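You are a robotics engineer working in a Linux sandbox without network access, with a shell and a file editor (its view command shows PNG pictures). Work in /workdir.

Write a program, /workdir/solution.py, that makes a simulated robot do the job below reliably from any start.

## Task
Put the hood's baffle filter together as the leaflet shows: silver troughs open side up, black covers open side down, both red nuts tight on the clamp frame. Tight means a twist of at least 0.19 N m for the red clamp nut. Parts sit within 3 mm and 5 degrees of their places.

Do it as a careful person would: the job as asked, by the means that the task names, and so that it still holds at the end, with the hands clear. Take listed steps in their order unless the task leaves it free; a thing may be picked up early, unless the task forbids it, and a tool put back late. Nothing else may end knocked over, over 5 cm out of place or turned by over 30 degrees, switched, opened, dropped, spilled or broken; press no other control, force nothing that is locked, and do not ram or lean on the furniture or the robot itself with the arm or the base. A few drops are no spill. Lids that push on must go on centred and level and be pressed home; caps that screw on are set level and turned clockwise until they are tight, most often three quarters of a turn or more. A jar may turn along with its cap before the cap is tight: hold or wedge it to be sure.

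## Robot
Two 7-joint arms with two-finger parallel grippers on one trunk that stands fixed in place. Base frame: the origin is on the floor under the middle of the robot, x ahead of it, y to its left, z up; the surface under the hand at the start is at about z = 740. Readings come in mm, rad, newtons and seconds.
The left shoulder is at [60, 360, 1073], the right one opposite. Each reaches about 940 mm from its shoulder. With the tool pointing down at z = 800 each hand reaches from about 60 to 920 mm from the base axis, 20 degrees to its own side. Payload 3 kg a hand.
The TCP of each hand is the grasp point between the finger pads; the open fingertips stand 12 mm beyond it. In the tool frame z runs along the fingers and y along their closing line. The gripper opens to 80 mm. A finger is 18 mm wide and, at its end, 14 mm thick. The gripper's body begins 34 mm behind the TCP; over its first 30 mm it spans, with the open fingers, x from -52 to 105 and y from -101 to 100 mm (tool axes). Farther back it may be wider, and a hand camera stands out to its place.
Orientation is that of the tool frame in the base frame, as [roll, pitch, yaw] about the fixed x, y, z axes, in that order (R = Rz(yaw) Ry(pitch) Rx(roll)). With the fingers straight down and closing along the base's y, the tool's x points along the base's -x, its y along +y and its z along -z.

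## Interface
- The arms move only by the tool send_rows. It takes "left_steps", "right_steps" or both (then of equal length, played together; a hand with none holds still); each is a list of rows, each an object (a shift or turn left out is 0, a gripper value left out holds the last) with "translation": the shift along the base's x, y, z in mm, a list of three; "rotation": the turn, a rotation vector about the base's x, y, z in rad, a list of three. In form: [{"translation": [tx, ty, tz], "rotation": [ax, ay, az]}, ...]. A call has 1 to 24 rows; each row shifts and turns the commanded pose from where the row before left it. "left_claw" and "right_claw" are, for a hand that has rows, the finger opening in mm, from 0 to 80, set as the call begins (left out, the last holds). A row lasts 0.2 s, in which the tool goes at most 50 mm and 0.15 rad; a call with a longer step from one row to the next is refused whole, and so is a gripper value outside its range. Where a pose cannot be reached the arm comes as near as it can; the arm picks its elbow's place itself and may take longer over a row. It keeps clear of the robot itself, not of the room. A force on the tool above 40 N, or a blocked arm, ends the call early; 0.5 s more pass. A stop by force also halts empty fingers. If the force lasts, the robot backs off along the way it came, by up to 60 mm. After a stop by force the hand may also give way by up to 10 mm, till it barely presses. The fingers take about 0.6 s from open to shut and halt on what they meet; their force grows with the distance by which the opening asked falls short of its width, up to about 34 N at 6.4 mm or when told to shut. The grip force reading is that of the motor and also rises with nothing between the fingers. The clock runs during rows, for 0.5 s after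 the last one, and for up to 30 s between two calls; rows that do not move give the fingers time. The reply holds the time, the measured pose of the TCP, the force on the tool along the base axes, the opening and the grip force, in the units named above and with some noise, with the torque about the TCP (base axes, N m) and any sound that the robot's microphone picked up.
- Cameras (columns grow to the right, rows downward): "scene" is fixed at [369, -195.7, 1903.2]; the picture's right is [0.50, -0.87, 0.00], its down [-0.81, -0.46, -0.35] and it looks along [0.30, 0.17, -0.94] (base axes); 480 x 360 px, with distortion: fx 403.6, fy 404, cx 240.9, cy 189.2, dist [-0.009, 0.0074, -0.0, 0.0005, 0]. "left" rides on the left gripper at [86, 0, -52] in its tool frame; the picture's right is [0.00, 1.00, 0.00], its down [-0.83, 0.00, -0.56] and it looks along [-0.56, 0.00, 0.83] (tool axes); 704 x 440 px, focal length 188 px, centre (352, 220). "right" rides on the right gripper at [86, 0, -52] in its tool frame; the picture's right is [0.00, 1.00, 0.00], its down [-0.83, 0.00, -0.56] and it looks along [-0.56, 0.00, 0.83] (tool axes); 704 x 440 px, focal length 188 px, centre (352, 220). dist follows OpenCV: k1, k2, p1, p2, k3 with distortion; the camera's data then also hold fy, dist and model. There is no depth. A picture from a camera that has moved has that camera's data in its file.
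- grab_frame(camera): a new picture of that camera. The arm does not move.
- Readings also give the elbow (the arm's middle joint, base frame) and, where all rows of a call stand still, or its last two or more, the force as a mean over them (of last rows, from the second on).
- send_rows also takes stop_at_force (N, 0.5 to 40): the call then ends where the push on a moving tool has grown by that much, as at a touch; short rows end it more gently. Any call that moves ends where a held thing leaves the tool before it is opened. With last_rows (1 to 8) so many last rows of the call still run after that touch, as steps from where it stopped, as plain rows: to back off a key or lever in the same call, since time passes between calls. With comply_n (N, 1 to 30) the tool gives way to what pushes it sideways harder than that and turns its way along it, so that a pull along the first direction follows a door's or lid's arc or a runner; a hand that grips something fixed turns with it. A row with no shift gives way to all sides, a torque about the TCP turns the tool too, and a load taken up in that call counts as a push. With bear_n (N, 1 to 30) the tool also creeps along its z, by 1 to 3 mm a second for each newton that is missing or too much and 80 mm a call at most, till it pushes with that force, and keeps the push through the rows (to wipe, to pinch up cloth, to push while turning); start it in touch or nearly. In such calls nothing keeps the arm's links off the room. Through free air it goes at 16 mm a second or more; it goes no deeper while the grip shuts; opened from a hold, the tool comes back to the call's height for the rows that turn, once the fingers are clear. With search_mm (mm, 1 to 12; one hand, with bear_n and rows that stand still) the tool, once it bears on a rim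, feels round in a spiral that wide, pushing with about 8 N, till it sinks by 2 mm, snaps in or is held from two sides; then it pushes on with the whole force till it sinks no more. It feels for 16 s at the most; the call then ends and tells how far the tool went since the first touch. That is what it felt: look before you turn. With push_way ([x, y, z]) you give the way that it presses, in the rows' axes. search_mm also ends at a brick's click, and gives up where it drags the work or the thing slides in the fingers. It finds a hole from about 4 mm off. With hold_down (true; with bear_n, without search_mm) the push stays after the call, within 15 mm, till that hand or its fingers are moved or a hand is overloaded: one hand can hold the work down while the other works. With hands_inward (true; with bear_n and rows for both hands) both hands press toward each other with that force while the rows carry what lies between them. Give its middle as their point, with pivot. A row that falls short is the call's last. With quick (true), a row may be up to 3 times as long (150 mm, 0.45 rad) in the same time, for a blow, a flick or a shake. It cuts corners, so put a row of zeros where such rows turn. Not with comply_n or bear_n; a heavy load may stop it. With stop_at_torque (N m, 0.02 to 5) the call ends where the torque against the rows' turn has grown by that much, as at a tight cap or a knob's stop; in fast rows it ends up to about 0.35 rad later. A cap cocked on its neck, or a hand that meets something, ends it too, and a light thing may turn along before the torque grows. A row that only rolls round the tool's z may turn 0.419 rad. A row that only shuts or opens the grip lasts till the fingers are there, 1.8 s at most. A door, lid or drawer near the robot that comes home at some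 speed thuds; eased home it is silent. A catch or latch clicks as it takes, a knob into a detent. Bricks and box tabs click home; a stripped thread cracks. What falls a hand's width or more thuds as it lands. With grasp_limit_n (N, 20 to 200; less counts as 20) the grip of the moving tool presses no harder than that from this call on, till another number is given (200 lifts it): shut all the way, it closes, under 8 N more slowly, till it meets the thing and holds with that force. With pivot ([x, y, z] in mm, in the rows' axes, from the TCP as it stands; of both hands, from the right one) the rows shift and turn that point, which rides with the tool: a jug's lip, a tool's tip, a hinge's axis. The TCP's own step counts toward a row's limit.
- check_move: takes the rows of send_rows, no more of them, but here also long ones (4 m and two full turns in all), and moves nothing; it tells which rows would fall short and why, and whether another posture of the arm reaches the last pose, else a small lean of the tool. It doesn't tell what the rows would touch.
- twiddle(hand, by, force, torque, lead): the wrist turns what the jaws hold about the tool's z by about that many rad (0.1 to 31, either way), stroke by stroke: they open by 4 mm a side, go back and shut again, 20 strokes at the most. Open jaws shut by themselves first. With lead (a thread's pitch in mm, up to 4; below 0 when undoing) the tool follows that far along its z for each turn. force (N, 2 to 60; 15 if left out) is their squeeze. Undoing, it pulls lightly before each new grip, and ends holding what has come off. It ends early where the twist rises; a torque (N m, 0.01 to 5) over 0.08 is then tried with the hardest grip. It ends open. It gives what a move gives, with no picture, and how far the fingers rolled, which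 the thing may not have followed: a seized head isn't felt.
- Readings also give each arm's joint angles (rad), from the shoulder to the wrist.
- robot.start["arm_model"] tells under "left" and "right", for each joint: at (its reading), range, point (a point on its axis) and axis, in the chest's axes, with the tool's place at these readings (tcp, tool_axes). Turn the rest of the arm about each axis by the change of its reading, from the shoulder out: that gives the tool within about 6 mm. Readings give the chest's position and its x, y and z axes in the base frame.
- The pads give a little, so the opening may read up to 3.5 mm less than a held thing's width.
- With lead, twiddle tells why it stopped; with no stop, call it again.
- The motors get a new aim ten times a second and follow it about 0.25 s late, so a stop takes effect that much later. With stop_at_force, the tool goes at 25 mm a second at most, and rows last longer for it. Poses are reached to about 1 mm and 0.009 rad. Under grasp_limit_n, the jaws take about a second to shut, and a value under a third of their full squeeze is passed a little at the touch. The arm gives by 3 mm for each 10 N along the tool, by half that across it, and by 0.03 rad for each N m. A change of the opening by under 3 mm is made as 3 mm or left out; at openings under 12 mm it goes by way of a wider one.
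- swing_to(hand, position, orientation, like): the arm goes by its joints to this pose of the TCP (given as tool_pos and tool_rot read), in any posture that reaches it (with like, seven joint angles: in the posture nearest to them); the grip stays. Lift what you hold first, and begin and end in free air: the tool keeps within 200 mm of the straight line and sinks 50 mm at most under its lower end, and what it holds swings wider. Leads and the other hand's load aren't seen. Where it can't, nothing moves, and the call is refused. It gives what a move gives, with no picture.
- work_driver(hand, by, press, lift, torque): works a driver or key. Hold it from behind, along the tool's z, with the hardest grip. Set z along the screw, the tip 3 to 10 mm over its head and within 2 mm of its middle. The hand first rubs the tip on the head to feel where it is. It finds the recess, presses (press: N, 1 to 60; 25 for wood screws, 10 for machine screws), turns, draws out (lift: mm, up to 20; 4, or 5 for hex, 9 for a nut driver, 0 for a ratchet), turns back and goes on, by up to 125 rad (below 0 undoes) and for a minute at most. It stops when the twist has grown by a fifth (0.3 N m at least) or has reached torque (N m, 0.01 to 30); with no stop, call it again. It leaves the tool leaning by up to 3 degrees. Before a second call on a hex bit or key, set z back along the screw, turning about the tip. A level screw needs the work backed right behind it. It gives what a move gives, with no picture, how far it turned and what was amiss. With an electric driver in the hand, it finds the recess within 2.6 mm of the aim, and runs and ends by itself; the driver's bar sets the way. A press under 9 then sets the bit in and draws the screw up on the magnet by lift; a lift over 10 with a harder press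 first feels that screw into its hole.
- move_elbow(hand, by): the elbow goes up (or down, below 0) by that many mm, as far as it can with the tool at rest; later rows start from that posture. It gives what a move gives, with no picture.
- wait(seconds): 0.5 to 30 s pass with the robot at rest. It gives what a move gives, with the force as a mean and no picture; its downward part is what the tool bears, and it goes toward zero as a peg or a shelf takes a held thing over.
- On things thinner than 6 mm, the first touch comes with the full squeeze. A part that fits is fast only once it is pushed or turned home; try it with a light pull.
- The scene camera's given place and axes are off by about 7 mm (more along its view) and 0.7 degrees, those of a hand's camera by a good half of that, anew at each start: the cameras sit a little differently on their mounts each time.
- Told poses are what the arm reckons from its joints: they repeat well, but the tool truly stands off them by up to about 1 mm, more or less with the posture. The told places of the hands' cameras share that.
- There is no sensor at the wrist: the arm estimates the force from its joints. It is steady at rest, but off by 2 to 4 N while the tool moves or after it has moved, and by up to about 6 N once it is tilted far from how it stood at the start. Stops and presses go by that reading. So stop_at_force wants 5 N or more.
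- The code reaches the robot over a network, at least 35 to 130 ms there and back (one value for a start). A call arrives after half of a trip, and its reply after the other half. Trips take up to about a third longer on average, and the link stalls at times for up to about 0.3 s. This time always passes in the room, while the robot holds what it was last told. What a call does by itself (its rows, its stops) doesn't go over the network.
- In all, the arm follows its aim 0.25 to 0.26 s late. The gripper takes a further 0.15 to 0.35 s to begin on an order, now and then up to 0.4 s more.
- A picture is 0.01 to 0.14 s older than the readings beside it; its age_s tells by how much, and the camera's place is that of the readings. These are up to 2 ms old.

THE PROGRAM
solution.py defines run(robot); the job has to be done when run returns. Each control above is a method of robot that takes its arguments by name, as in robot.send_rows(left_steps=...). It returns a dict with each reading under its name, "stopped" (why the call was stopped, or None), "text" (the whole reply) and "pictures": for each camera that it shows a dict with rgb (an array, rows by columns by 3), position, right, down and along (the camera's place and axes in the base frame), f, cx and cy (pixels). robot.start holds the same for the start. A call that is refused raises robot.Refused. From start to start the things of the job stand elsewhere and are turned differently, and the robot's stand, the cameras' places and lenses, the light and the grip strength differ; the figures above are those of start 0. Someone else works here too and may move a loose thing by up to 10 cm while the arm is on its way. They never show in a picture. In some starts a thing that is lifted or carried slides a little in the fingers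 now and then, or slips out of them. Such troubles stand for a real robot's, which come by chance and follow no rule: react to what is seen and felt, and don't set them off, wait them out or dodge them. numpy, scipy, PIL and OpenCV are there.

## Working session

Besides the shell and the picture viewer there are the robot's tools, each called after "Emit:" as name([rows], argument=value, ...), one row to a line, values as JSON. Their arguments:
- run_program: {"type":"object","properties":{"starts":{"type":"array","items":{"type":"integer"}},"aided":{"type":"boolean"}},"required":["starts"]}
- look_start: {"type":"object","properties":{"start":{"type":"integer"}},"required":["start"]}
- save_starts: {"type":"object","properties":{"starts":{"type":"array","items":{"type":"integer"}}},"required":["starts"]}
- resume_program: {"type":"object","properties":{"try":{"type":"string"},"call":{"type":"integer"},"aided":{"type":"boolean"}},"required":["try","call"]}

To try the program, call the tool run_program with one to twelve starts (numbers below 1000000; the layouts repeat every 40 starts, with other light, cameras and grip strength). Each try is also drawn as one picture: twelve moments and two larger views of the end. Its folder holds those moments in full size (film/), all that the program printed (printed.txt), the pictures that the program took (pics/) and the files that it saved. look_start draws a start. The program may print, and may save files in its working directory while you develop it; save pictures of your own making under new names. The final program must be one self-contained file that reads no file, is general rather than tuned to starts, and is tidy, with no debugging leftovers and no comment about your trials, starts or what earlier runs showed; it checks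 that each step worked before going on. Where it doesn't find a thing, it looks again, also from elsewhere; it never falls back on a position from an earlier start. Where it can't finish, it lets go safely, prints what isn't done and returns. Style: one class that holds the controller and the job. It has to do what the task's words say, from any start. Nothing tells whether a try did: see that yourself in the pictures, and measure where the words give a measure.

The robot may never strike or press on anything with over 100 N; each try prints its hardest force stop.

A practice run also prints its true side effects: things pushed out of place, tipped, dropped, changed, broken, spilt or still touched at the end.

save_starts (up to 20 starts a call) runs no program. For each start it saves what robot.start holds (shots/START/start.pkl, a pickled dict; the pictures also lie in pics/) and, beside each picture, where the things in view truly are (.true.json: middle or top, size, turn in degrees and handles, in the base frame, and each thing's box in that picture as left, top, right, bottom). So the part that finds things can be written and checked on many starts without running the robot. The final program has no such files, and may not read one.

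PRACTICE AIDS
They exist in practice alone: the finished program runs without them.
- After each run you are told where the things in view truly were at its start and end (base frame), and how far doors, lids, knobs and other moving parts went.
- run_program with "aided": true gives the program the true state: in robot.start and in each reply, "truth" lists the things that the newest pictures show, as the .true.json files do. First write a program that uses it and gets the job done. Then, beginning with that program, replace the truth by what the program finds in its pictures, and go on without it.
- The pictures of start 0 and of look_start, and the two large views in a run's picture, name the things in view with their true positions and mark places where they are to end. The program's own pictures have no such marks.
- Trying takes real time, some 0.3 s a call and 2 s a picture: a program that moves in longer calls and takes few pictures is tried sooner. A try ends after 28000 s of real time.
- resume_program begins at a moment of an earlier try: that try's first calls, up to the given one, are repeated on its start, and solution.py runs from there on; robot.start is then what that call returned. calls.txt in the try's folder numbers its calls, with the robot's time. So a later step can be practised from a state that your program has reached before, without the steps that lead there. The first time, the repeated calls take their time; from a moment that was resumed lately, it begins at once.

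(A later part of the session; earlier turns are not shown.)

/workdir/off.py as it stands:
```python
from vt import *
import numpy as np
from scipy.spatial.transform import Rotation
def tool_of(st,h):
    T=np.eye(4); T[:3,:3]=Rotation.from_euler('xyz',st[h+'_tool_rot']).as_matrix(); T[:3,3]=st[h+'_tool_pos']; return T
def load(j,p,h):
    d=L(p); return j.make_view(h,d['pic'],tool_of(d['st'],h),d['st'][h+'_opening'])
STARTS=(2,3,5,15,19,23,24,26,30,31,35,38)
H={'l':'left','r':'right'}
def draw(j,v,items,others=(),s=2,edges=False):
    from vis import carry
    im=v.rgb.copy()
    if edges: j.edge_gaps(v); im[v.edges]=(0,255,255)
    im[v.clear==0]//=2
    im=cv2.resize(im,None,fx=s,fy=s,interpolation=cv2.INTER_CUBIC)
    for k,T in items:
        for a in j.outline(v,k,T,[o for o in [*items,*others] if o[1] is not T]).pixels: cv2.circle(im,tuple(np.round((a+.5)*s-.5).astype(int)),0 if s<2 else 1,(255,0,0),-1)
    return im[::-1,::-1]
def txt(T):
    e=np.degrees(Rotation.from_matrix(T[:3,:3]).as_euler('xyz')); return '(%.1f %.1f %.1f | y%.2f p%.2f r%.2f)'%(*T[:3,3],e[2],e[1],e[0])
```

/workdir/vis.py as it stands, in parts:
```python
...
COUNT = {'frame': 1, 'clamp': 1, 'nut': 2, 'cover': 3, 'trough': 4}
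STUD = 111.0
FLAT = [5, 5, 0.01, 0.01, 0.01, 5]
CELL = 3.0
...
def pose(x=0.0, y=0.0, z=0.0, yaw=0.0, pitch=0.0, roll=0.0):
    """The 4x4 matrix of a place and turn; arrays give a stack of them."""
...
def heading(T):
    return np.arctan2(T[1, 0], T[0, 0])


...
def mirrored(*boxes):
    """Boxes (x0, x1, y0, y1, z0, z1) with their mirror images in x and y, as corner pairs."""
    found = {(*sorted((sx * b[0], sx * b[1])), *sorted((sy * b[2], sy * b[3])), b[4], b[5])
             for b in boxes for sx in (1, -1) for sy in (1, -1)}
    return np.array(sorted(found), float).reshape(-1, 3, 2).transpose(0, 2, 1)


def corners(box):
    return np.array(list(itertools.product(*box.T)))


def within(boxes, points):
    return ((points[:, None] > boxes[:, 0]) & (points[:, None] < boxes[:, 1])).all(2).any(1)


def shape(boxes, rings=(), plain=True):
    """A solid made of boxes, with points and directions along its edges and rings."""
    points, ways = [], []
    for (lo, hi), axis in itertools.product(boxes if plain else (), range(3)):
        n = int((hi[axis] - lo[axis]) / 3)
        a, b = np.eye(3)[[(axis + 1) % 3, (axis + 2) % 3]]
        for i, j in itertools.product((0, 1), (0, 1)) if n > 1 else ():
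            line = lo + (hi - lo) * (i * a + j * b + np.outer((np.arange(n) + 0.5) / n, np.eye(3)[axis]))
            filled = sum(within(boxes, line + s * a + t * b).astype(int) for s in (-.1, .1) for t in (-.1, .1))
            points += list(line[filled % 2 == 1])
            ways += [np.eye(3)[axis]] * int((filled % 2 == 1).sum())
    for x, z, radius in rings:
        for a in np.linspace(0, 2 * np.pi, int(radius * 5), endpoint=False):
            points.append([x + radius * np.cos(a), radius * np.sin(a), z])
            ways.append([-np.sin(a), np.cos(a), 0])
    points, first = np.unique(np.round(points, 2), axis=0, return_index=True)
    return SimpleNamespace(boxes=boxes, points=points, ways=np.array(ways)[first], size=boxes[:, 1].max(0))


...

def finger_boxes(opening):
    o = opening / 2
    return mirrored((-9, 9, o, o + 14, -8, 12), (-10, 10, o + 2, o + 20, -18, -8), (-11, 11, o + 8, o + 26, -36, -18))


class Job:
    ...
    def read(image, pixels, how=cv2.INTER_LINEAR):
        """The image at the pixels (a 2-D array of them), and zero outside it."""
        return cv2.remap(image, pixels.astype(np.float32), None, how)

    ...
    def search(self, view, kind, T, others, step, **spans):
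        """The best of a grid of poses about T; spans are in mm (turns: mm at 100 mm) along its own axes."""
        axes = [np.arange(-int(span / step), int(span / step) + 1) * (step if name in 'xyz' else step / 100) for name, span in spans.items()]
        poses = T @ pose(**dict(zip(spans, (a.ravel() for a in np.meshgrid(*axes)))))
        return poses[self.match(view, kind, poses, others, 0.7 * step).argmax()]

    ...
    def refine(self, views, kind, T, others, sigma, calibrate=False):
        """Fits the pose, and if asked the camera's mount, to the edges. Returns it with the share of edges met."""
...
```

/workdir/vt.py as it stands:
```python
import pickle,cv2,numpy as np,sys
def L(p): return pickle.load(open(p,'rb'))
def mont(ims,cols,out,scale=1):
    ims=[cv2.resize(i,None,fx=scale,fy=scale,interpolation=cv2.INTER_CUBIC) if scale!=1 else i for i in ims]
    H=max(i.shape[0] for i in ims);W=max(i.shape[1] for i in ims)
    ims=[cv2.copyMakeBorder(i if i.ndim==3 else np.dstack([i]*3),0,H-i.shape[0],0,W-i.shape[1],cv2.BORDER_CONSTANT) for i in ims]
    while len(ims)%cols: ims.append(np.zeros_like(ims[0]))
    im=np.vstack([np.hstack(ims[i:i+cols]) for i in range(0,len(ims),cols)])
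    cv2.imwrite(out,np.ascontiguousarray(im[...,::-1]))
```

```bash
cd /workdir; cat > a.py <<'E'
from off import *; from vis import *
import time,os
cal=L('cal.pkl'); ims=[]; rng=np.random.default_rng(1)
N={'trough':('silver trough','left','trough'),'cover':('black cover','left','cover'),'clamp':('clamp frame','right','frame'),'nut':('red clamp nut','right','nut')}
for kind,(name,h,f) in N.items():
  for s in STARTS:
    j=Job(); j.mount[h]=cal[s,h]; j.mat_green[h]=.13; out=[]
    for k in (0,1):
        p=f'runs/019_start{s}/p{f}{k}.pkl'
        if not os.path.exists(p): continue
        v=load(j,p,h); t=min([t for t in L(p)['st']['truth'] if t['name']==name],key=lambda t:np.linalg.norm(v.tool[:2,3]-t['centre'][:2]))
        T0=pose(*t['centre'][:2],740,np.radians(t['yaw'])); T=T0@pose(*rng.uniform(-9,9,2),0,rng.uniform(-.08,.08))
        T=j.search(v,kind,T,[],2,x=16,y=16,yaw=10); T=j.search(v,kind,T,[],.6,x=3,y=3,yaw=3); T,sh=j.refine([v],kind,T,[],FLAT); D=inv(T0)@T
        sd=j.sd[[0,1,5]]
        W=j.search(v,kind,T0@pose(30,30),[],2,x=16,y=16,yaw=10); W,sw=j.refine([v],kind,W,[],FLAT)
        out.append('%5.1f %5.1f %5.1f sh %.2f (wrong %.2f) sd%s'%(D[0,3],D[1,3],np.degrees(heading(D)),sh,sw,sd.round(2)))
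        if s in (19,3) and (k==1 or s==3): ims.append(draw(j,v,[(kind,T)],s=1))
    if out: print(kind,s,' | '.join(out))
mont(ims,3,'v/a.png',1)
E
time python a.py
```

```text
trough 2  -0.7  -0.1   0.4 sh 0.76 (wrong 0.32) sd[0.22 0.27 0.45] |  -0.5   0.6   0.2 sh 0.80 (wrong 0.30) sd[0.15 0.18 0.31]
trough 3  -1.1  -0.7  -0.5 sh 0.95 (wrong 0.30) sd[0.17 0.24 0.36] |  -1.6   0.1  -0.6 sh 0.84 (wrong 0.24) sd[0.12 0.17 0.25]
trough 5   0.7   0.7   0.8 sh 0.98 (wrong 0.30) sd[0.17 0.23 0.34] |   0.6   0.5   0.7 sh 0.97 (wrong 0.33) sd[0.1  0.14 0.21]
trough 15  -0.8   0.2   0.4 sh 0.98 (wrong 0.35) sd[0.18 0.25 0.36] |  -0.9  -0.2   0.3 sh 0.94 (wrong 0.46) sd[0.11 0.18 0.24]
trough 19   0.1  -0.3   0.1 sh 0.94 (wrong 0.40) sd[0.16 0.24 0.34] |   0.1  -0.2   0.1 sh 0.96 (wrong 0.31) sd[0.1  0.14 0.21]
trough 23   1.3   0.0   0.3 sh 0.58 (wrong 0.28) sd[0.23 0.33 0.48] |   0.5  -0.1  -0.2 sh 0.59 (wrong 0.27) sd[0.17 0.19 0.36]
trough 24  -0.2  -0.1   0.6 sh 0.97 (wrong 0.38) sd[0.18 0.26 0.37] |  -0.1  -0.5   0.5 sh 0.96 (wrong 0.29) sd[0.12 0.18 0.24]
trough 26  -0.3   0.6   0.1 sh 0.64 (wrong 0.29) sd[0.2  0.25 0.43] |  -0.7   0.1  -0.1 sh 0.88 (wrong 0.38) sd[0.13 0.15 0.28]
trough 30  -0.3   0.9  -0.3 sh 0.99 (wrong 0.52) sd[0.16 0.25 0.34] |  -0.5   0.4  -0.4 sh 0.97 (wrong 0.51) sd[0.11 0.17 0.22]
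trough 31   0.5  -0.2  -0.9 sh 0.95 (wrong 0.32) sd[0.17 0.27 0.37] |   0.4  -0.5  -0.9 sh 0.92 (wrong 0.26) sd[0.12 0.18 0.24]
trough 35   0.7  -0.4  -0.4 sh 0.65 (wrong 0.30) sd[0.2  0.23 0.43] |   0.9  -0.0  -0.5 sh 0.83 (wrong 0.32) sd[0.13 0.18 0.27]
trough 38   0.7  -0.0  -0.5 sh 0.95 (wrong 0.34) sd[0.19 0.24 0.39] |   0.8  -0.5  -0.5 sh 0.97 (wrong 0.38) sd[0.13 0.16 0.28]
cover 5  -1.1   0.4  -0.0 sh 0.62 (wrong 0.22) sd[0.24 0.31 0.44] |  -1.5   0.4   0.1 sh 0.70 (wrong 0.25) sd[0.17 0.16 0.3 ]
cover 23  -0.4   0.7   0.6 sh 0.68 (wrong 0.33) sd[0.26 0.25 0.47] |  -1.4  -0.1   0.5 sh 0.62 (wrong 0.23) sd[0.22 0.15 0.36]
cover 24  -0.4   0.5   0.1 sh 0.68 (wrong 0.41) sd[0.27 0.22 0.48] |  -0.7   0.8   0.2 sh 0.77 (wrong 0.23) sd[0.18 0.14 0.32]
clamp 2   0.1  -0.2   0.1 sh 0.79 (wrong 0.18) sd[0.1  0.11 0.14] |  -0.1  -0.5   0.1 sh 0.65 (wrong 0.21) sd[0.09 0.1  0.12]
clamp 3  -0.4   0.3  -0.4 sh 0.76 (wrong 0.29) sd[0.12 0.11 0.15] |  -0.1  -0.4  -0.3 sh 0.85 (wrong 0.16) sd[0.09 0.09 0.12]
clamp 5  -0.8  -0.4  -0.6 sh 0.91 (wrong 0.35) sd[0.11 0.12 0.15] |   0.3   0.5  -0.5 sh 0.61 (wrong 0.23) sd[0.09 0.1  0.12]
clamp 15   0.2   0.7   0.3 sh 0.69 (wrong 0.31) sd[0.11 0.12 0.15] |   0.5   0.4   0.3 sh 0.79 (wrong 0.20) sd[0.08 0.09 0.11]
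clamp 19  -1.0   0.8  -0.3 sh 0.72 (wrong 0.23) sd[0.11 0.12 0.14] |  -0.3   0.4  -0.2 sh 0.45 (wrong 0.18) sd[0.08 0.11 0.13]
clamp 23  -0.3   0.9  -0.3 sh 0.86 (wrong 0.27) sd[0.1  0.1  0.12] |  -0.1   0.4   0.2 sh 0.86 (wrong 0.21) sd[0.24 0.07 0.15]
clamp 24   0.5   0.2  -0.6 sh 0.86 (wrong 0.31) sd[0.11 0.11 0.14] |   0.4  -0.3  -0.5 sh 0.89 (wrong 0.17) sd[0.06 0.09 0.1 ]
clamp 26   0.0   0.3   0.1 sh 0.87 (wrong 0.27) sd[0.14 0.16 0.19] |  -0.4   0.2   0.1 sh 0.64 (wrong 0.24) sd[0.11 0.15 0.17]
clamp 30  -0.5  -0.1  -0.0 sh 0.84 (wrong 0.29) sd[0.1  0.11 0.13] |  -0.2  -0.5   0.1 sh 0.61 (wrong 0.28) sd[0.08 0.09 0.12]
clamp 31   1.0  -0.1  -0.1 sh 0.73 (wrong 0.29) sd[0.1  0.11 0.13] |   0.5  -0.0   0.0 sh 0.77 (wrong 0.26) sd[0.08 0.09 0.11]
clamp 35  -0.1  -0.5   0.5 sh 0.89 (wrong 0.31) sd[0.1  0.1  0.13] |   0.1  -0.5   0.6 sh 0.63 (wrong 0.24) sd[0.09 0.11 0.13]
clamp 38   1.4   0.5  -0.3 sh 0.92 (wrong 0.33) sd[0.09 0.1  0.12] |   1.4   0.2  -0.2 sh 0.88 (wrong 0.22) sd[0.08 0.09 0.11]
nut 3  -0.2  -0.1   3.9 sh 0.66 (wrong 0.10) sd[0.41 0.38 5.  ] |  -0.2  -0.2   3.6 sh 0.76 (wrong 0.17) sd[0.31 0.28 5.  ]
nut 5  -1.4   0.0   1.8 sh 0.81 (wrong 0.00) sd[0.55 0.53 5.  ] |  -1.1  -0.1  -0.9 sh 0.79 (wrong 0.06) sd[0.51 0.5  5.  ]
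nut 19   0.6  -1.7  -8.1 sh 0.64 (wrong 0.10) sd[0.39 0.37 5.  ] |   0.4  -1.6  -1.0 sh 0.60 (wrong 0.13) sd[0.3  0.29 5.  ]
nut 23   0.1   0.7   0.2 sh 0.69 (wrong 0.09) sd[0.37 0.34 5.  ] |  -0.5   0.3   5.0 sh 0.68 (wrong 0.28) sd[0.29 0.27 5.  ]
nut 24  -0.4  -0.8  -0.8 sh 0.73 (wrong 0.22) sd[0.38 0.34 5.  ] |  -0.2  -0.7   1.5 sh 0.69 (wrong 0.40) sd[0.3  0.26 5.  ]
nut 26  -1.1   0.1  -0.1 sh 0.69 (wrong 0.24) sd[0.39 0.36 5.  ] |  -0.6   0.1  -6.2 sh 0.75 (wrong 0.04) sd[0.3  0.26 5.  ]
nut 30  -0.9  -0.2   3.1 sh 0.64 (wrong 0.12) sd[0.38 0.34 5.  ] |   0.5   0.0   1.5 sh 0.68 (wrong 0.00) sd[0.3  0.28 5.  ]
nut 31   0.9   0.3   2.4 sh 0.60 (wrong 0.20) sd[0.38 0.37 5.  ] |   0.1   0.1  -3.1 sh 0.64 (wrong 0.21) sd[0.35 0.31 5.  ]
nut 35  -1.1   0.5  -4.9 sh 0.72 (wrong 0.13) sd[0.42 0.37 5.  ] |  -1.5   0.2   4.8 sh 0.71 (wrong 0.00) sd[0.31 0.3  5.  ]
nut 38   1.1   0.3   1.1 sh 0.75 (wrong 0.10) sd[0.34 0.33 5.  ] |   1.2   0.2   2.1 sh 0.77 (wrong 0.17) sd[0.29 0.26 5.  ]
real	0m20.994s
user	0m19.952s
sys	0m1.172s
```

View /workdir/v/a.png

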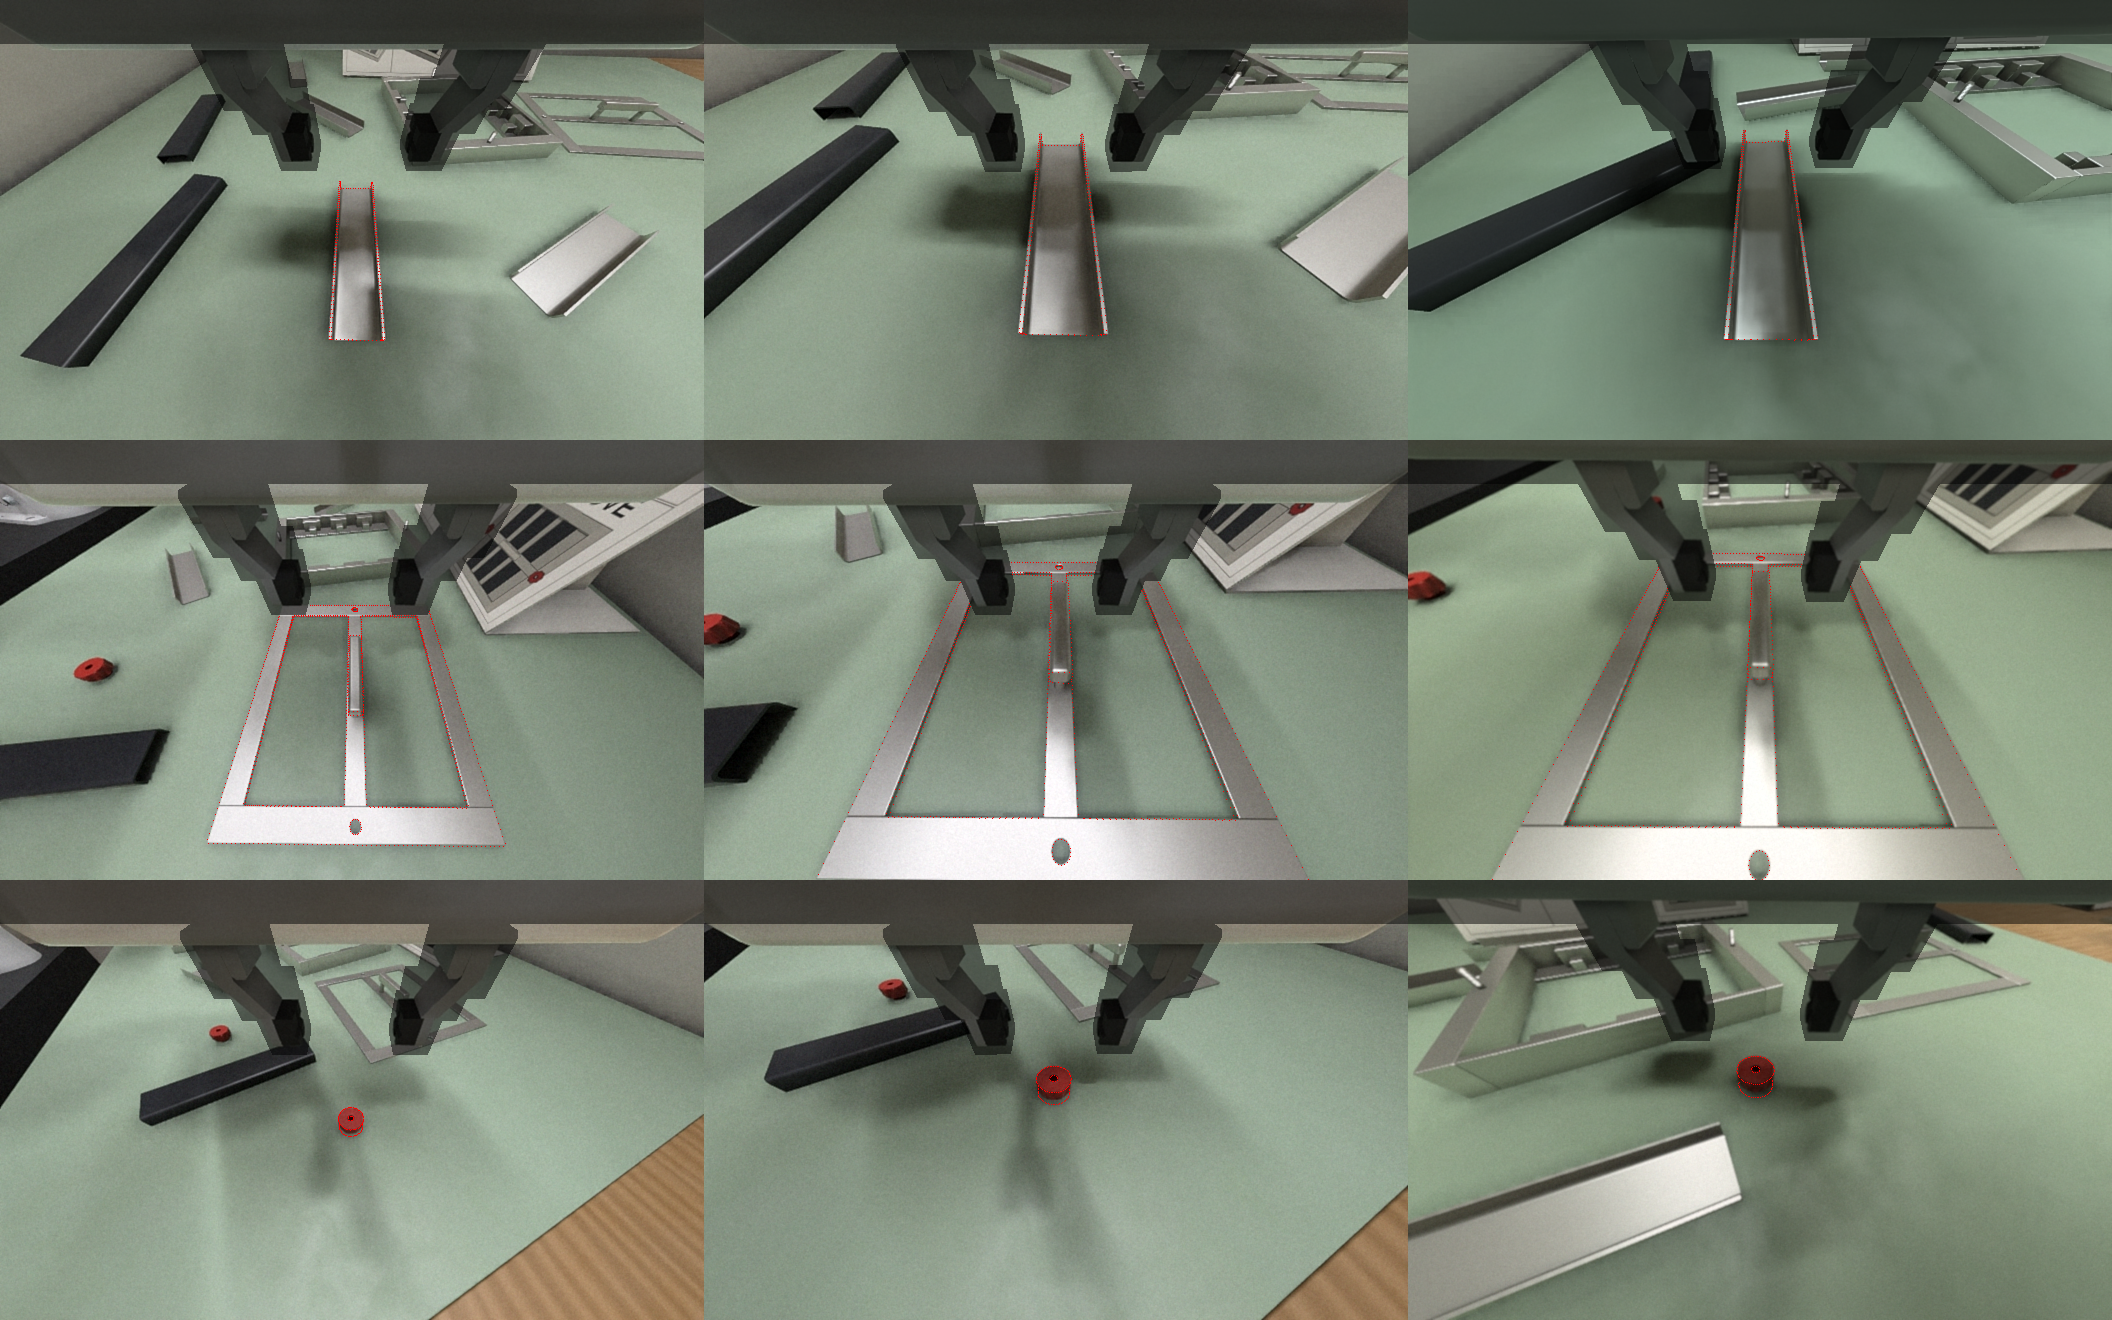

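```bash
cd /workdir; ls runs/007_start0/*.pkl runs/011_start0/*.pkl runs/013_start0/*.pkl | xargs -n1 basename | tr '\n' ' '; cat > a.py <<'E'
from off import *; from vis import *
ims=[]
def crop(p,u,v,w,s): return cv2.resize(L(p)['pic']['rgb'][::-1,::-1][v-w:v+w,u-w:u+w],None,fx=s,fy=s,interpolation=cv2.INTER_CUBIC)
g=lambda im:(np.sqrt(im/255)*255).astype(np.uint8)
ims.append(crop('runs/019_start3/pnut1.pkl',350,205,35,6)); ims.append(crop('runs/019_start3/pnut1.pkl',190,110,35,6))
ims.append(crop('runs/011_start0/n0.pkl',340,150,52,4)); ims.append(crop('runs/011_start0/n1.pkl',340,150,52,4))
ims.append(crop('runs/013_start0/b0.pkl',340,150,52,4)); ims.append(crop('runs/013_start0/e.pkl',340,150,52,4))
ims.append(crop('runs/019_start24/pcover1.pkl',352,340,70,3)); ims.append(crop('runs/019_start24/pcover1.pkl',352,150,35,6))
mont([g(i) for i in ims],4,'v/a.png',1)
E
python a.py
```

```text
c2.pkl c3.pkl c4.pkl c5.pkl k2.pkl k3.pkl k4.pkl k5.pkl n2.pkl n3.pkl n4.pkl n50.pkl n51.pkl n52.pkl n53.pkl n6.pkl t0.pkl t1.pkl t2.pkl t3.pkl t4.pkl t5.pkl k0.pkl k1.pkl k2.pkl k794.pkl k796.pkl k799.pkl k802.pkl k805.pkl k808.pkl k811.pkl n0.pkl n1.pkl a1.pkl b0.pkl b1.pkl b2.pkl b3.pkl b4.pkl b5.pkl b6.pkl b7.pkl e.pkl 
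```

View /workdir/v/a.png

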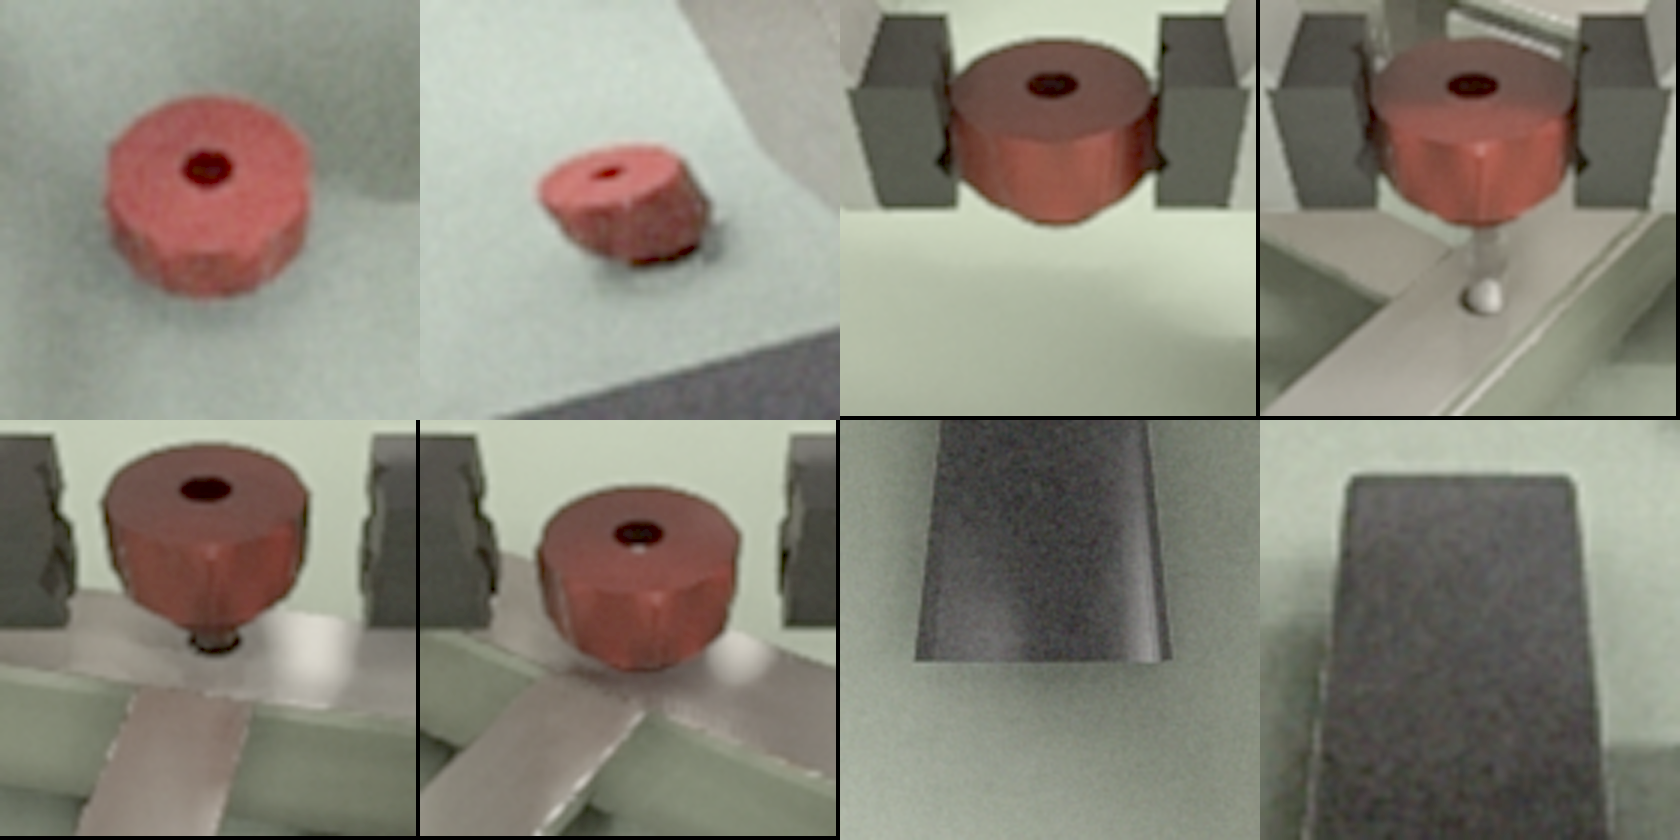

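```bash
cd /workdir; python - <<'E'
s=open('vis.py').read()
a=s.index('def shape('); b=s.index('def finger_boxes')
s=s[:a]+'''def box_edges(boxes):
    """The edges, as pairs of ends, of the boxes."""
    return [(a, b) for box in boxes for a, b in itertools.combinations(corners(box), 2) if (a != b).sum() == 1]


def shape(boxes, edges=None, rings=()):
    """A solid made of boxes, with points along its sharp edges and their directions."""
    points, ways = [], []
    for a, b in box_edges(boxes) if edges is None else edges:
        n = int(np.linalg.norm(b - a) / (1.5 if (b - a).max() < 41 else 3))
        line = a + np.outer((np.arange(n) + 0.5) / max(n, 1), b - a)
        way = (b - a) / np.linalg.norm(b - a)
        if edges is None:
            beside = 0.1 * np.array([s for s in itertools.product((-1, 1), repeat=3) if s @ way > 0]) * (1 - way)
            line = line[(sum(within(boxes, line + s).astype(int) for s in beside) % 2 == 1) & (n > 2)]
        points += list(line)
        ways += [way] * len(line)
    for x, z, radius in rings:
        for a in np.linspace(0, 2 * np.pi, int(radius * 6), endpoint=False):
            points.append([x + radius * np.cos(a), radius * np.sin(a), z])
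            ways.append([-np.sin(a), np.cos(a), 0])
    points, first = np.unique(np.round(points, 2), axis=0, return_index=True)
    return SimpleNamespace(boxes=boxes, points=points, ways=np.array(ways)[first], size=boxes[:, 1].max(0))


SHAPES = {
    'frame': shape(mirrored((102, 120, -100, 100, 0, 24.5), (-102, 102, 94, 100, 0, 24.5), (-102, 102, 64, 94, 0, 3.5),
                            (-16.2, 16.2, 81, 94, 0, 21.2), (37.8, 70.2, 81, 94, 0, 21.2),
                            (-6, 6, 66.5, 81, 0, 13), (48, 60, 66.5, 81, 0, 13), (109, 113, -2, 2, 24.5, 40))),
    'trough': shape(mirrored((-18, 18, -80, 80, 0, 1.5), (18.5, 19.9, -80, 80, 2, 14)),
                    mirrored((20, 20, -80, 80, 14, 14), (18.5, 18.5, -80, 80, 14, 14), (19.9, 19.9, -80, 80, 2, 2),
                             (-17, 17, 80, 80, 1.5, 1.5), (-17, 17, 80, 80, 0, 0), (20, 20, 80, 80, 3, 14))),
    'cover': shape(mirrored((-18, 18, -93, 93, 12.5, 14), (18.5, 19.9, -93, 93, 0, 12)),
                   mirrored((19.9, 19.9, -93, 93, 12, 12), (20, 20, -93, 93, 0, 0),
                            (-17, 17, 93, 93, 14, 14), (20, 20, 93, 93, 0, 11))),
    'clamp': shape(mirrored((100, 120, -100, 100, 0, CT), (-100, 100, 82, 100, 0, CT), (-100, 100, -8, 8, 0, CT),
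                            (-39, 39, -6, 6, 20, 32)), rings=[(-STUD, CT, 4), (STUD, CT, 4)]),
    'nut': shape(mirrored((-11, 11, -4.5, 4.5, 0, 15), (-4.5, 4.5, -11, 11, 0, 15), (-8.4, 8.4, -8.4, 8.4, 0, 15)),
                 [], rings=[(0, 15, 12), (0, 15, 2.75), (0, 3, 12.3)]),
}


'''+s[b:]
s=s.replace("STUD = 111.0","STUD = 111.0\nCT=2.5")
open('vis.py','w').write(s)
E
cat > a.py <<'E'
from off import *; from vis import *
import vis,os
cal=L('cal.pkl')
N={'trough':('silver trough','left','trough'),'cover':('black cover','left','cover'),'clamp':('clamp frame','right','frame'),'nut':('red clamp nut','right','nut')}
def data(kind):
  name,h,f=N[kind]; D=[]
  for s in STARTS:
    j=Job(); j.mount[h]=cal[s,h]; j.mat_green[h]=.13
    p=f'runs/019_start{s}/p{f}1.pkl'
    if not os.path.exists(p): continue
    v=load(j,p,h); t=min([t for t in L(p)['st']['truth'] if t['name']==name],key=lambda t:np.linalg.norm(v.tool[:2,3]-t['centre'][:2]))
    T=pose(*t['centre'][:2],740,np.radians(t['yaw'])); D.append((j,v,j.search(v,kind,T,[],.6,x=3,y=3,yaw=3)))
  return D
def ev(kind,D,tag=''):
    R=[j.refine([v],kind,T,[],[5,5,5,.01,.01,5]) for j,v,T in D]
    print(kind,tag,'z',np.round([T[2,3]-740 for T,_ in R],1),'sh %.3f'%np.mean([s for _,s in R]))
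for k in ('trough','cover'): ev(k,data(k))
D=data('clamp')
for CT in (1.5,2,2.5,3):
  for hz in (31,32):
    SHAPES['clamp']=shape(mirrored((100, 120, -100, 100, 0, CT), (-100, 100, 82, 100, 0, CT), (-100, 100, -8, 8, 0, CT),(-39, 39, -6, 6, 20, hz)), rings=[(-STUD, CT, 4), (STUD, CT, 4)]); ev('clamp',D,(CT,hz))
D=data('nut'); B=SHAPES['nut'].boxes
for z in (2,3,4,5):
  for r in (12,12.5):
    SHAPES['nut']=shape(B,[],rings=[(0, 15, 12), (0, 15, 2.75), (0, z, r)]); ev('nut',D,(z,r))
E
time python a.py
```

```text
trough  z [ 0.1  1.   0.4 -0.   0.2  0.4  0.5  0.3 -0.1  0.1  0.2  0.4] sh 0.912
cover  z [-0.5 -0.5 -0.5] sh 0.763
clamp (1.5, 31) z [1.5 1.1 1.7 1.  1.6 1.  0.9 1.6 1.4 1.1 1.4 1.1] sh 0.762
clamp (1.5, 32) z [1.5 1.  1.7 0.9 1.6 1.  0.9 1.5 1.4 1.1 1.3 1.1] sh 0.755
clamp (2, 31) z [1.  0.7 1.1 0.5 1.1 0.5 0.6 1.2 1.  0.6 1.1 0.6] sh 0.817
clamp (2, 32) z [1.  0.6 1.2 0.5 1.1 0.5 0.6 1.1 1.  0.6 1.1 0.6] sh 0.806
clamp (2.5, 31) z [0.6 0.3 0.8 0.2 0.8 0.3 0.3 0.7 0.7 0.2 0.8 0.3] sh 0.818
clamp (2.5, 32) z [0.6 0.3 0.8 0.2 0.8 0.2 0.3 0.7 0.7 0.2 0.8 0.3] sh 0.815
clamp (3, 31) z [ 0.2 -0.1  0.4 -0.2  0.4 -0.1 -0.1  0.2  0.3 -0.2  0.4 -0.1] sh 0.783
clamp (3, 32) z [ 0.2 -0.1  0.4 -0.2  0.4 -0.1 -0.1  0.3  0.3 -0.3  0.4 -0.1] sh 0.784
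nut (2, 12) z [-0.2 -0.3 -1.  -1.3  0.5  0.3 -1.1 -0.8 -1.3  0.1] sh 0.675
nut (2, 12.5) z [ 0.1  0.  -0.7  0.   1.1  0.6 -0.7 -0.8 -0.9  0.4] sh 0.667
nut (3, 12) z [-0.6 -0.9 -1.9 -1.7  0.  -0.3 -1.6 -1.3 -1.7 -0.1] sh 0.690
nut (3, 12.5) z [-0.4 -0.7 -1.2 -1.3  0.3  0.1 -1.2 -0.9 -1.4  0. ] sh 0.659
nut (4, 12) z [-1.  -0.3 -2.3 -1.6 -0.2 -0.4 -1.6 -1.9 -1.7 -0.3] sh 0.775
nut (4, 12.5) z [-1.1 -0.3 -2.8 -1.8 -0.3 -0.7 -1.9 -1.9 -1.8 -0.3] sh 0.684
nut (5, 12) z [-1.  -0.6 -1.8 -0.5  0.2 -0.3 -1.1 -1.7 -0.9  0.3] sh 0.876
nut (5, 12.5) z [-1.7 -0.8 -3.  -1.4 -0.7 -1.2 -2.1 -2.7 -1.8 -0.4] sh 0.835
real	0m11.746s
user	0m11.403s
sys	0m0.559s
```

```bash
cd /workdir; for r in 013 017 018; do echo "== $r"; sed -n '/^def run/,$p' runs/${r}_start0/solution.py; done; grep -v "^   T\|go " runs/013_start0/printed.txt | cut -c1-220 | head -40
```

```text
== 013
def run(robot):
    b=B(robot); h='right'; Z=np.array([0,0,1.]); O=np.zeros(3)
    def rep(tag):
        s=b.st
        print(tag,s['right_tool_pos'],'q7',s['right_joint angles'][6],'F',s['right_contact_force'],'T',s['right_wrist_torque'],s['right_opening'],s['clock'],[(t['name'][-4:],t['centre'],t['yaw'],t['tilt']) for t in s.get('truth',[]) if t['name'] in('filter frame','red clamp nut') and t['centre'][1]>-200])
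    def roll(a,step=.41,dz=0):
        n=int(np.ceil(abs(a)/step)); return [(Z*dz/n,-Z*a/n)]*n
    q=b.st['right_joint angles'][6]
    b.rows(h,roll(-3.3-q)); rep('wind')
    b.go(h,[674.2,-71.7,795]); rep('above')
    b.rows(h,[(O,O)]*6,bear_n=5); rep('press'); b.shot(h,'a1')
    z=b.pose(h)[0][2]
    b.rows(h,roll(5.2),bear_n=5); rep('turn')
    for k in range(8):
        z=max(z-.7,784.5)
        b.grip(h,38); rep('open')
        b.aim[h]=b.pose(h)
        b.go(h,[674.2,-71.7,z]); b.shot(h,'b%d'%k)
        b.rows(h,roll(-5.2)+[(O,O)]); rep('back')
        b.grip(h,0)
        if b.st['right_opening']<20: break
        b.rows(h,roll(5.2)); rep('turn%d'%k)
    b.grip(h,38); b.shot(h,'e')
    b.rows(h,roll(-5.2)+[(O,O)]); rep('back')
== 017
def run(robot):
    b=B(robot); h='right'; Z=np.array([0,0,1.]); O=np.zeros(3); X=np.array([1.,0,0])
    R=Rz(.7)@DOWN; p=np.array([650,-50,850.])
    def show(tag):
        p1,R1=b.pose(h); a,A=b.aim[h]
        print(tag,(a-p).round(1),(Rot.from_matrix(A@R.T).as_rotvec()*1000).round(),'->',(p1-p).round(1),(Rot.from_matrix(R1@R.T).as_rotvec()*1000).round(),b.st[h+'_joint angles'])
    b.go(h,p,R); show('0')
    for d in [.3]*8+[-.3]*8: b.rows(h,[(X*d,O)]); show('x')
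    for d in [3]*8+[-3]*8: b.rows(h,[(O,Z*d/1000)]); show('yaw')
    for d in [.3]*5+[-.3]*5: b.rows(h,[(X*d+3*Z,O),(-3*Z,O)]); show('x+z')
    for d in [3]*5+[-3]*5: b.rows(h,[(O,Z*(d+40)/1000),(O,-Z*.04)]); show('yaw+')
    for d in [.3]*5: b.rows(h,[(X*(d+3),O),(-3*X,O)]); show('x+')
== 018
def run(robot):
    b=B(robot); h='right'; Z=np.array([0,0,1.]); O=np.zeros(3); X=np.array([1.,0,0])
    rng=np.random.default_rng(1)
    def show(tag):
        p1,R1=b.pose(h); a,A=b.aim[h]
        return f"{tag} {(p1-a).round(1)} {(Rot.from_matrix(R1@A.T).as_rotvec()*1000).round()}"
    for k,(x,y,yaw) in enumerate([(680,0,0),(620,-100,-1.3),(700,40,1.2)]):
        R=Rz(yaw)@DOWN; p=np.array([x,y,850.]); b.go(h,p,R)
        for up,tw in [(5,.04),(10,.08),(16,.14)]:
            for i in range(4):
                d=rng.normal(0,1,3)*[1,1,0]; r=rng.normal(0,.006,3)
                b.rows(h,[(d+Z*(up+(8 if i or up>5 else 0)),r+Z*tw),(-Z*up,-Z*tw)]); s=show('settle%d'%up)
                b.rows(h,[(-8*Z,O)],stop_at_force=8); print(s,show('  down'))
wind [674.4, -70.8, 799.3] q7 -2.937 F [-1.1, 0.8, -0.4] T [-0.14, 0.0, 0.12] 25.2 34.7 [('rame', [686.0, 39.0, 760.0], 84.0, 0), (' nut', [675.0, -71.0, 793.0], 60.0, 0)]
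above [674.4, -72.3, 794.9] q7 -2.946 F [-1.2, 1.9, 1.1] T [-0.21, -0.08, 0.1] 25.2 35.6 [('rame', [686.0, 39.0, 760.0], 84.0, 0), (' nut', [675.0, -72.0, 789.0], 61.0, 0)]
press [674.6, -72.2, 789.2] q7 -2.944 F [-0.7, 0.0, 0.7] T [-0.03, -0.04, 0.2] 25.2 37.5 [('rame', [686.0, 38.0, 760.0], 84.0, 0), (' nut', [675.0, -72.0, 783.0], 61.0, 0)]
turn [674.6, -72.9, 786.9] q7 1.674 F [-2.9, -1.0, 4.0] T [-0.26, 0.03, 0.16] 25.2 41.9 [('rame', [686.0, 38.0, 760.0], 84.0, 0), (' nut', [675.0, -72.0, 781.0], 122.0, 0)]
grip 38 38.2 0.1 [674.7, -72.9, 786.9] t 43.6
open [674.7, -72.9, 786.9] q7 1.677 F [-1.0, 1.8, 0.7] T [-0.27, 0.01, 0.16] 38.2 43.6 [('rame', [686.0, 38.0, 760.0], 84.0, 0), (' nut', [675.0, -72.0, 781.0], 122.0, 0)]
back [673.7, -70.9, 785.9] q7 -2.927 F [-0.9, -0.8, 0.0] T [0.1, 0.03, 0.14] 38.2 48.2 [('rame', [686.0, 38.0, 760.0], 84.0, 0), (' nut', [675.0, -72.0, 781.0], 122.0, 0)]
grip 0 25.2 33.4 [673.9, -71.1, 786.1] t 49.4
turn0 [674.1, -71.6, 785.5] q7 1.667 F [-1.8, -0.8, -0.5] T [0.01, -0.1, -0.05] 25.2 52.7 [('rame', [686.0, 39.0, 760.0], 84.0, 0), (' nut', [674.0, -72.0, 780.0], -176.0, 0)]
grip 38 38.2 0.0 [673.3, -70.6, 786.7] t 53.9
open [673.3, -70.6, 786.7] q7 1.669 F [-1.0, 0.3, 0.6] T [-0.04, -0.08, -0.01] 38.2 53.9 [('rame', [685.0, 39.0, 760.0], 84.0, 0), (' nut', [674.0, -71.0, 780.0], -176.0, 0)]
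back [675.0, -72.0, 787.6] q7 -2.927 F [-0.5, 1.5, 0.3] T [-0.12, 0.11, 0.1] 38.2 58.5 [('rame', [685.0, 39.0, 760.0], 84.0, 0), (' nut', [674.0, -71.0, 780.0], -176.0, 0)]
grip 0 25.1 34.4 [675.0, -71.6, 787.8] t 59.8
turn1 [675.0, -72.0, 786.9] q7 1.667 F [0.1, -0.5, 0.4] T [0.01, 0.14, 0.02] 25.1 63.0 [('rame', [686.0, 38.0, 760.0], 84.0, 0), (' nut', [675.0, -73.0, 779.0], -114.0, 0)]
grip 38 38.2 0.1 [675.0, -72.0, 786.9] t 64.1
open [675.0, -72.0, 786.9] q7 1.665 F [-0.1, 0.1, -0.7] T [-0.02, 0.05, -0.01] 38.2 64.1 [('rame', [686.0, 38.0, 760.0], 84.0, 0), (' nut', [675.0, -73.0, 779.0], -114.0, 0)]
back [674.1, -71.9, 788.0] q7 -2.915 F [-0.6, -0.2, 0.1] T [0.1, 0.05, 0.09] 38.2 68.6 [('rame', [686.0, 38.0, 760.0], 84.0, 0), (' nut', [675.0, -73.0, 779.0], -114.0, 0)]
grip 0 25.1 34.0 [674.3, -72.1, 788.1] t 69.8
turn2 [674.4, -72.0, 787.1] q7 1.674 F [0.5, -0.8, -1.1] T [0.12, 0.08, 0.07] 25.1 73.2 [('rame', [686.0, 39.0, 760.0], 84.0, 0), (' nut', [674.0, -72.0, 779.0], -51.0, 0)]
grip 38 38.2 0.1 [674.0, -71.4, 787.4] t 74.5
open [674.0, -71.4, 787.4] q7 1.676 F [-0.2, -1.4, 0.1] T [0.23, -0.02, 0.09] 38.2 74.5 [('rame', [686.0, 39.0, 760.0], 84.0, 0), (' nut', [674.0, -72.0, 779.0], -51.0, 0)]
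back [674.4, -72.1, 786.1] q7 -2.92 F [-0.2, 1.3, 1.3] T [-0.14, 0.01, 0.19] 38.2 79.0 [('rame', [686.0, 39.0, 760.0], 84.0, 0), (' nut', [674.0, -72.0, 779.0], -51.0, 0)]
grip 0 25.0 33.3 [674.5, -72.1, 786.1] t 80.2
turn3 [674.0, -72.3, 785.7] q7 1.677 F [-0.8, 0.2, 1.3] T [0.01, -0.03, 0.13] 25.0 84.2 [('rame', [686.0, 38.0, 760.0], 84.0, 0), (' nut', [674.0, -72.0, 778.0], 11.0, 0)]
grip 38 38.0 0.0 [674.1, -72.4, 786.4] t 86.0
open [674.1, -72.4, 786.4] q7 1.677 F [-1.1, 0.5, 1.0] T [0.0, 0.05, 0.15] 38.0 86.0 [('rame', [686.0, 38.0, 760.0], 84.0, 0), (' nut', [674.0, -72.0, 778.0], 11.0, 0)]
back [674.2, -71.6, 785.6] q7 -2.918 F [-1.4, 1.0, -0.4] T [0.03, 0.06, 0.11] 38.0 90.5 [('rame', [686.0, 38.0, 760.0], 84.0, 0), (' nut', [674.0, -72.0, 778.0], 11.0, 0)]
grip 0 24.8 33.6 [674.4, -71.6, 785.6] t 91.9
turn4 [674.1, -71.8, 784.9] q7 1.679 F [-1.5, -1.9, 0.7] T [0.14, 0.06, 0.03] 24.8 95.2 [('rame', [686.0, 38.0, 760.0], 84.0, 0), (' nut', [674.0, -72.0, 777.0], 73.0, 0)]
grip 38 37.8 0.0 [674.7, -71.1, 786.1] t 96.4
open [674.7, -71.1, 786.1] q7 1.674 F [0.0, 0.7, 0.8] T [0.01, -0.02, 0.06] 37.8 96.4 [('rame', [686.0, 38.0, 760.0], 84.0, 0), (' nut', [674.0, -72.0, 777.0], 74.0, 0)]
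back [674.3, -71.7, 784.2] q7 -2.918 F [-0.6, 0.0, -1.1] T [0.03, 0.0, 0.06] 37.8 101.0 [('rame', [686.0, 38.0, 760.0], 84.0, 0), (' nut', [674.0, -72.0, 777.0], 74.0, 0)]
grip 0 24.7 34.2 [674.3, -71.8, 784.2] t 102.4
turn5 [673.8, -72.2, 783.8] q7 1.67 F [-0.4, 1.6, -1.4] T [-0.12, -0.02, 0.11] 24.6 106.5 [('rame', [686.0, 38.0, 760.0], 84.0, 0), (' nut', [674.0, -72.0, 776.0], 137.0, 0)]
grip 38 37.6 0.0 [673.5, -72.3, 784.8] t 108.2
open [673.5, -72.3, 784.8] q7 1.67 F [-0.8, 1.8, 0.2] T [-0.17, -0.06, 0.13] 37.6 108.2 [('rame', [686.0, 38.0, 760.0], 84.0, 0), (' nut', [674.0, -72.0, 776.0], 137.0, 0)]
back [674.4, -72.2, 783.6] q7 -2.923 F [0.3, 0.3, -0.2] T [0.06, 0.2, 0.12] 37.6 112.8 [('rame', [686.0, 38.0, 760.0], 84.0, 0), (' nut', [674.0, -72.0, 776.0], 137.0, 0)]
grip 0 24.6 33.9 [674.9, -71.2, 784.8] t 114.1
turn6 [674.4, -71.1, 784.2] q7 1.672 F [0.9, 0.2, 0.4] T [-0.02, 0.25, 0.42] 25.1 117.4 [('rame', [704.0, 39.0, 760.0], 74.0, 0), (' nut', [674.0, -67.0, 776.0], 4.0, 0)]
grip 38 38.2 0.1 [674.4, -71.1, 784.2] t 118.7
```

```bash
cd /workdir; cut -c1-200 runs/018_start0/printed.txt | head -60
```

```text
right go [680.   0. 850.] err [ 0.2 -0.2 -0.1] [1. 2. 2.] F [-1.0, 0.3, 1.1] 80.0 0.1 t 2.4
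settle5 [-0.1 -0.9  0.7] [ 4.  1. -1.]   down [ 0.7 -0.6 -0.5] [4. 1. 1.]
settle5 [0.6 0.1 0.2] [ 2. -1.  3.]   down [ 0.5 -0.   0.6] [ 2. -1.  3.]
settle5 [ 0.6 -0.5  0.7] [ 1. -2.  1.]   down [ 0.8 -0.3  0.7] [ 1. -3.  2.]
settle5 [ 0.7 -0.4  0.5] [-2. -5.  2.]   down [ 0.2 -0.3  0.1] [-2. -5.  2.]
settle10 [0.1 0.  0.4] [-2. -1.  4.]   down [ 0.5 -0.4  0.7] [-2. -1.  4.]
settle10 [ 0.  -0.2  0.6] [-1. -3. -0.]   down [ 0.2 -0.8  0.2] [-1. -4. -0.]
settle10 [ 0.4 -0.4  0.4] [-3.  3.  4.]   down [ 0.3 -0.1  0.7] [-3.  3.  6.]
settle10 [ 0.7 -0.3  0.4] [-1. -0.  2.]   down [0.3 0.  0.4] [-1. -0.  3.]
settle16 [ 0.5 -0.7  0.8] [-1.  0.  0.]   down [ 0.5 -0.5  0.9] [-1.  0.  1.]
settle16 [ 0.4 -0.5  0.7] [ 4. -3.  2.]   down [ 0.8 -0.2  0.2] [ 4. -1.  2.]
settle16 [ 0.4 -0.3  0.9] [-2.  1.  3.]   down [ 0.5 -0.1  0.7] [-2.  1.  5.]
settle16 [ 0.  -0.   0.8] [ 1. -0. -3.]   down [0.3 0.2 0.8] [-1. -0. -3.]
right go [ 620. -100.  850.] err [ 0.2 -0.1  1.1] [5. 1. 1.] F [-0.5, 1.6, -0.7] 80.0 0.1 t 29.8
settle5 [ 0.1 -0.4  0.3] [ 1. -2. -2.]   down [-0.1  0.2  0.4] [0. 0. 0.]
settle5 [0.  0.3 0.6] [4. 2. 5.]   down [-0.1  0.1  0.7] [3. 4. 5.]
settle5 [-0.2 -0.5  0.8] [ 4. -2.  1.]   down [-0.5 -0.6  0.2] [ 4. -1.  1.]
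settle5 [0.2 0.5 1.3] [ 2. -2.  5.]   down [0.1 0.3 0.4] [ 2. -2.  5.]
settle10 [0.3 0.2 1.1] [ 0. -0.  2.]   down [-0.1  0.1  0.6] [ 0. -0.  4.]
settle10 [-0.7  0.2  0.7] [ 2. -1.  4.]   down [-0.8 -0.   0.2] [ 2. -1.  4.]
settle10 [0.3 0.2 0.7] [ 2. -2. -1.]   down [-0.   0.1  0.6] [1. 0. 1.]
settle10 [0.4 0.2 0.7] [-1.  3.  2.]   down [ 0.3 -0.1  0.3] [-1.  3.  2.]
settle16 [ 0.4 -0.2  0.6] [ 2. -2.  1.]   down [ 0.4 -0.5  0.4] [ 2. -1.  1.]
settle16 [ 0.3 -0.   1.7] [-2.  1.  2.]   down [ 0.2 -0.1  0.5] [-2.  1.  2.]
settle16 [-0.5  0.   1.2] [ 6. -1.  1.]   down [-0.6  0.   0.8] [5. 1. 3.]
settle16 [0.3 0.3 1.4] [-1. -5.  4.]   down [0.2 0.2 0.7] [-4. -3.  6.]
right go [700.  40. 850.] err [0.3 0.4 0.3] [0. 0. 1.] F [-1.3, -0.4, -0.6] 80.0 0.0 t 58.9
settle5 [-0.1  0.5 -0.1] [1. 3. 3.]   down [ 0.1  0.8 -0. ] [1. 1. 3.]
settle5 [0.3 0.7 0.2] [-0. -2. -2.]   down [ 0.3  0.3 -0.8] [-1. -2. -0.]
settle5 [0.2 1.1 0.6] [5. 0. 3.]   down [ 0.3  0.4 -0.2] [5. 0. 4.]
settle5 [0.7 1.4 0.8] [ 0. -1.  4.]   down [ 0.2  0.4 -0.4] [-0. -0.  4.]
settle10 [0.6 0.5 0.3] [-1. -2.  1.]   down [0.2 0.  0.1] [-1.  0.  1.]
settle10 [ 0.7  0.1 -0.3] [ 3. -1. -2.]   down [ 0.1  0.6 -0.5] [ 3.  1. -0.]
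settle10 [-0.2  1.2 -0.2] [-1. -1. -2.]   down [0.  0.8 0.3] [-3. -0. -0.]
settle10 [0.4 0.6 0.8] [-3. -2.  1.]   down [ 0.   0.5 -0.7] [-4.  0.  2.]
settle16 [0.5 1.1 0.6] [ 2.  3. -2.]   down [ 0.2  0.8 -0.1] [ 2.  3. -1.]
settle16 [0.6 0.2 0.3] [ 5.  1. -2.]   down [ 0.5  0.2 -0.3] [ 5.  1. -1.]
settle16 [-0.1  0.4 -0.3] [ 1.  2. -2.]   down [-0.2  0.7 -0. ] [ 1.  2. -0.]
settle16 [0.3 1.3 0.8] [-0. -3.  3.]   down [-0.   0.9 -0. ] [-1. -2.  3.]
```

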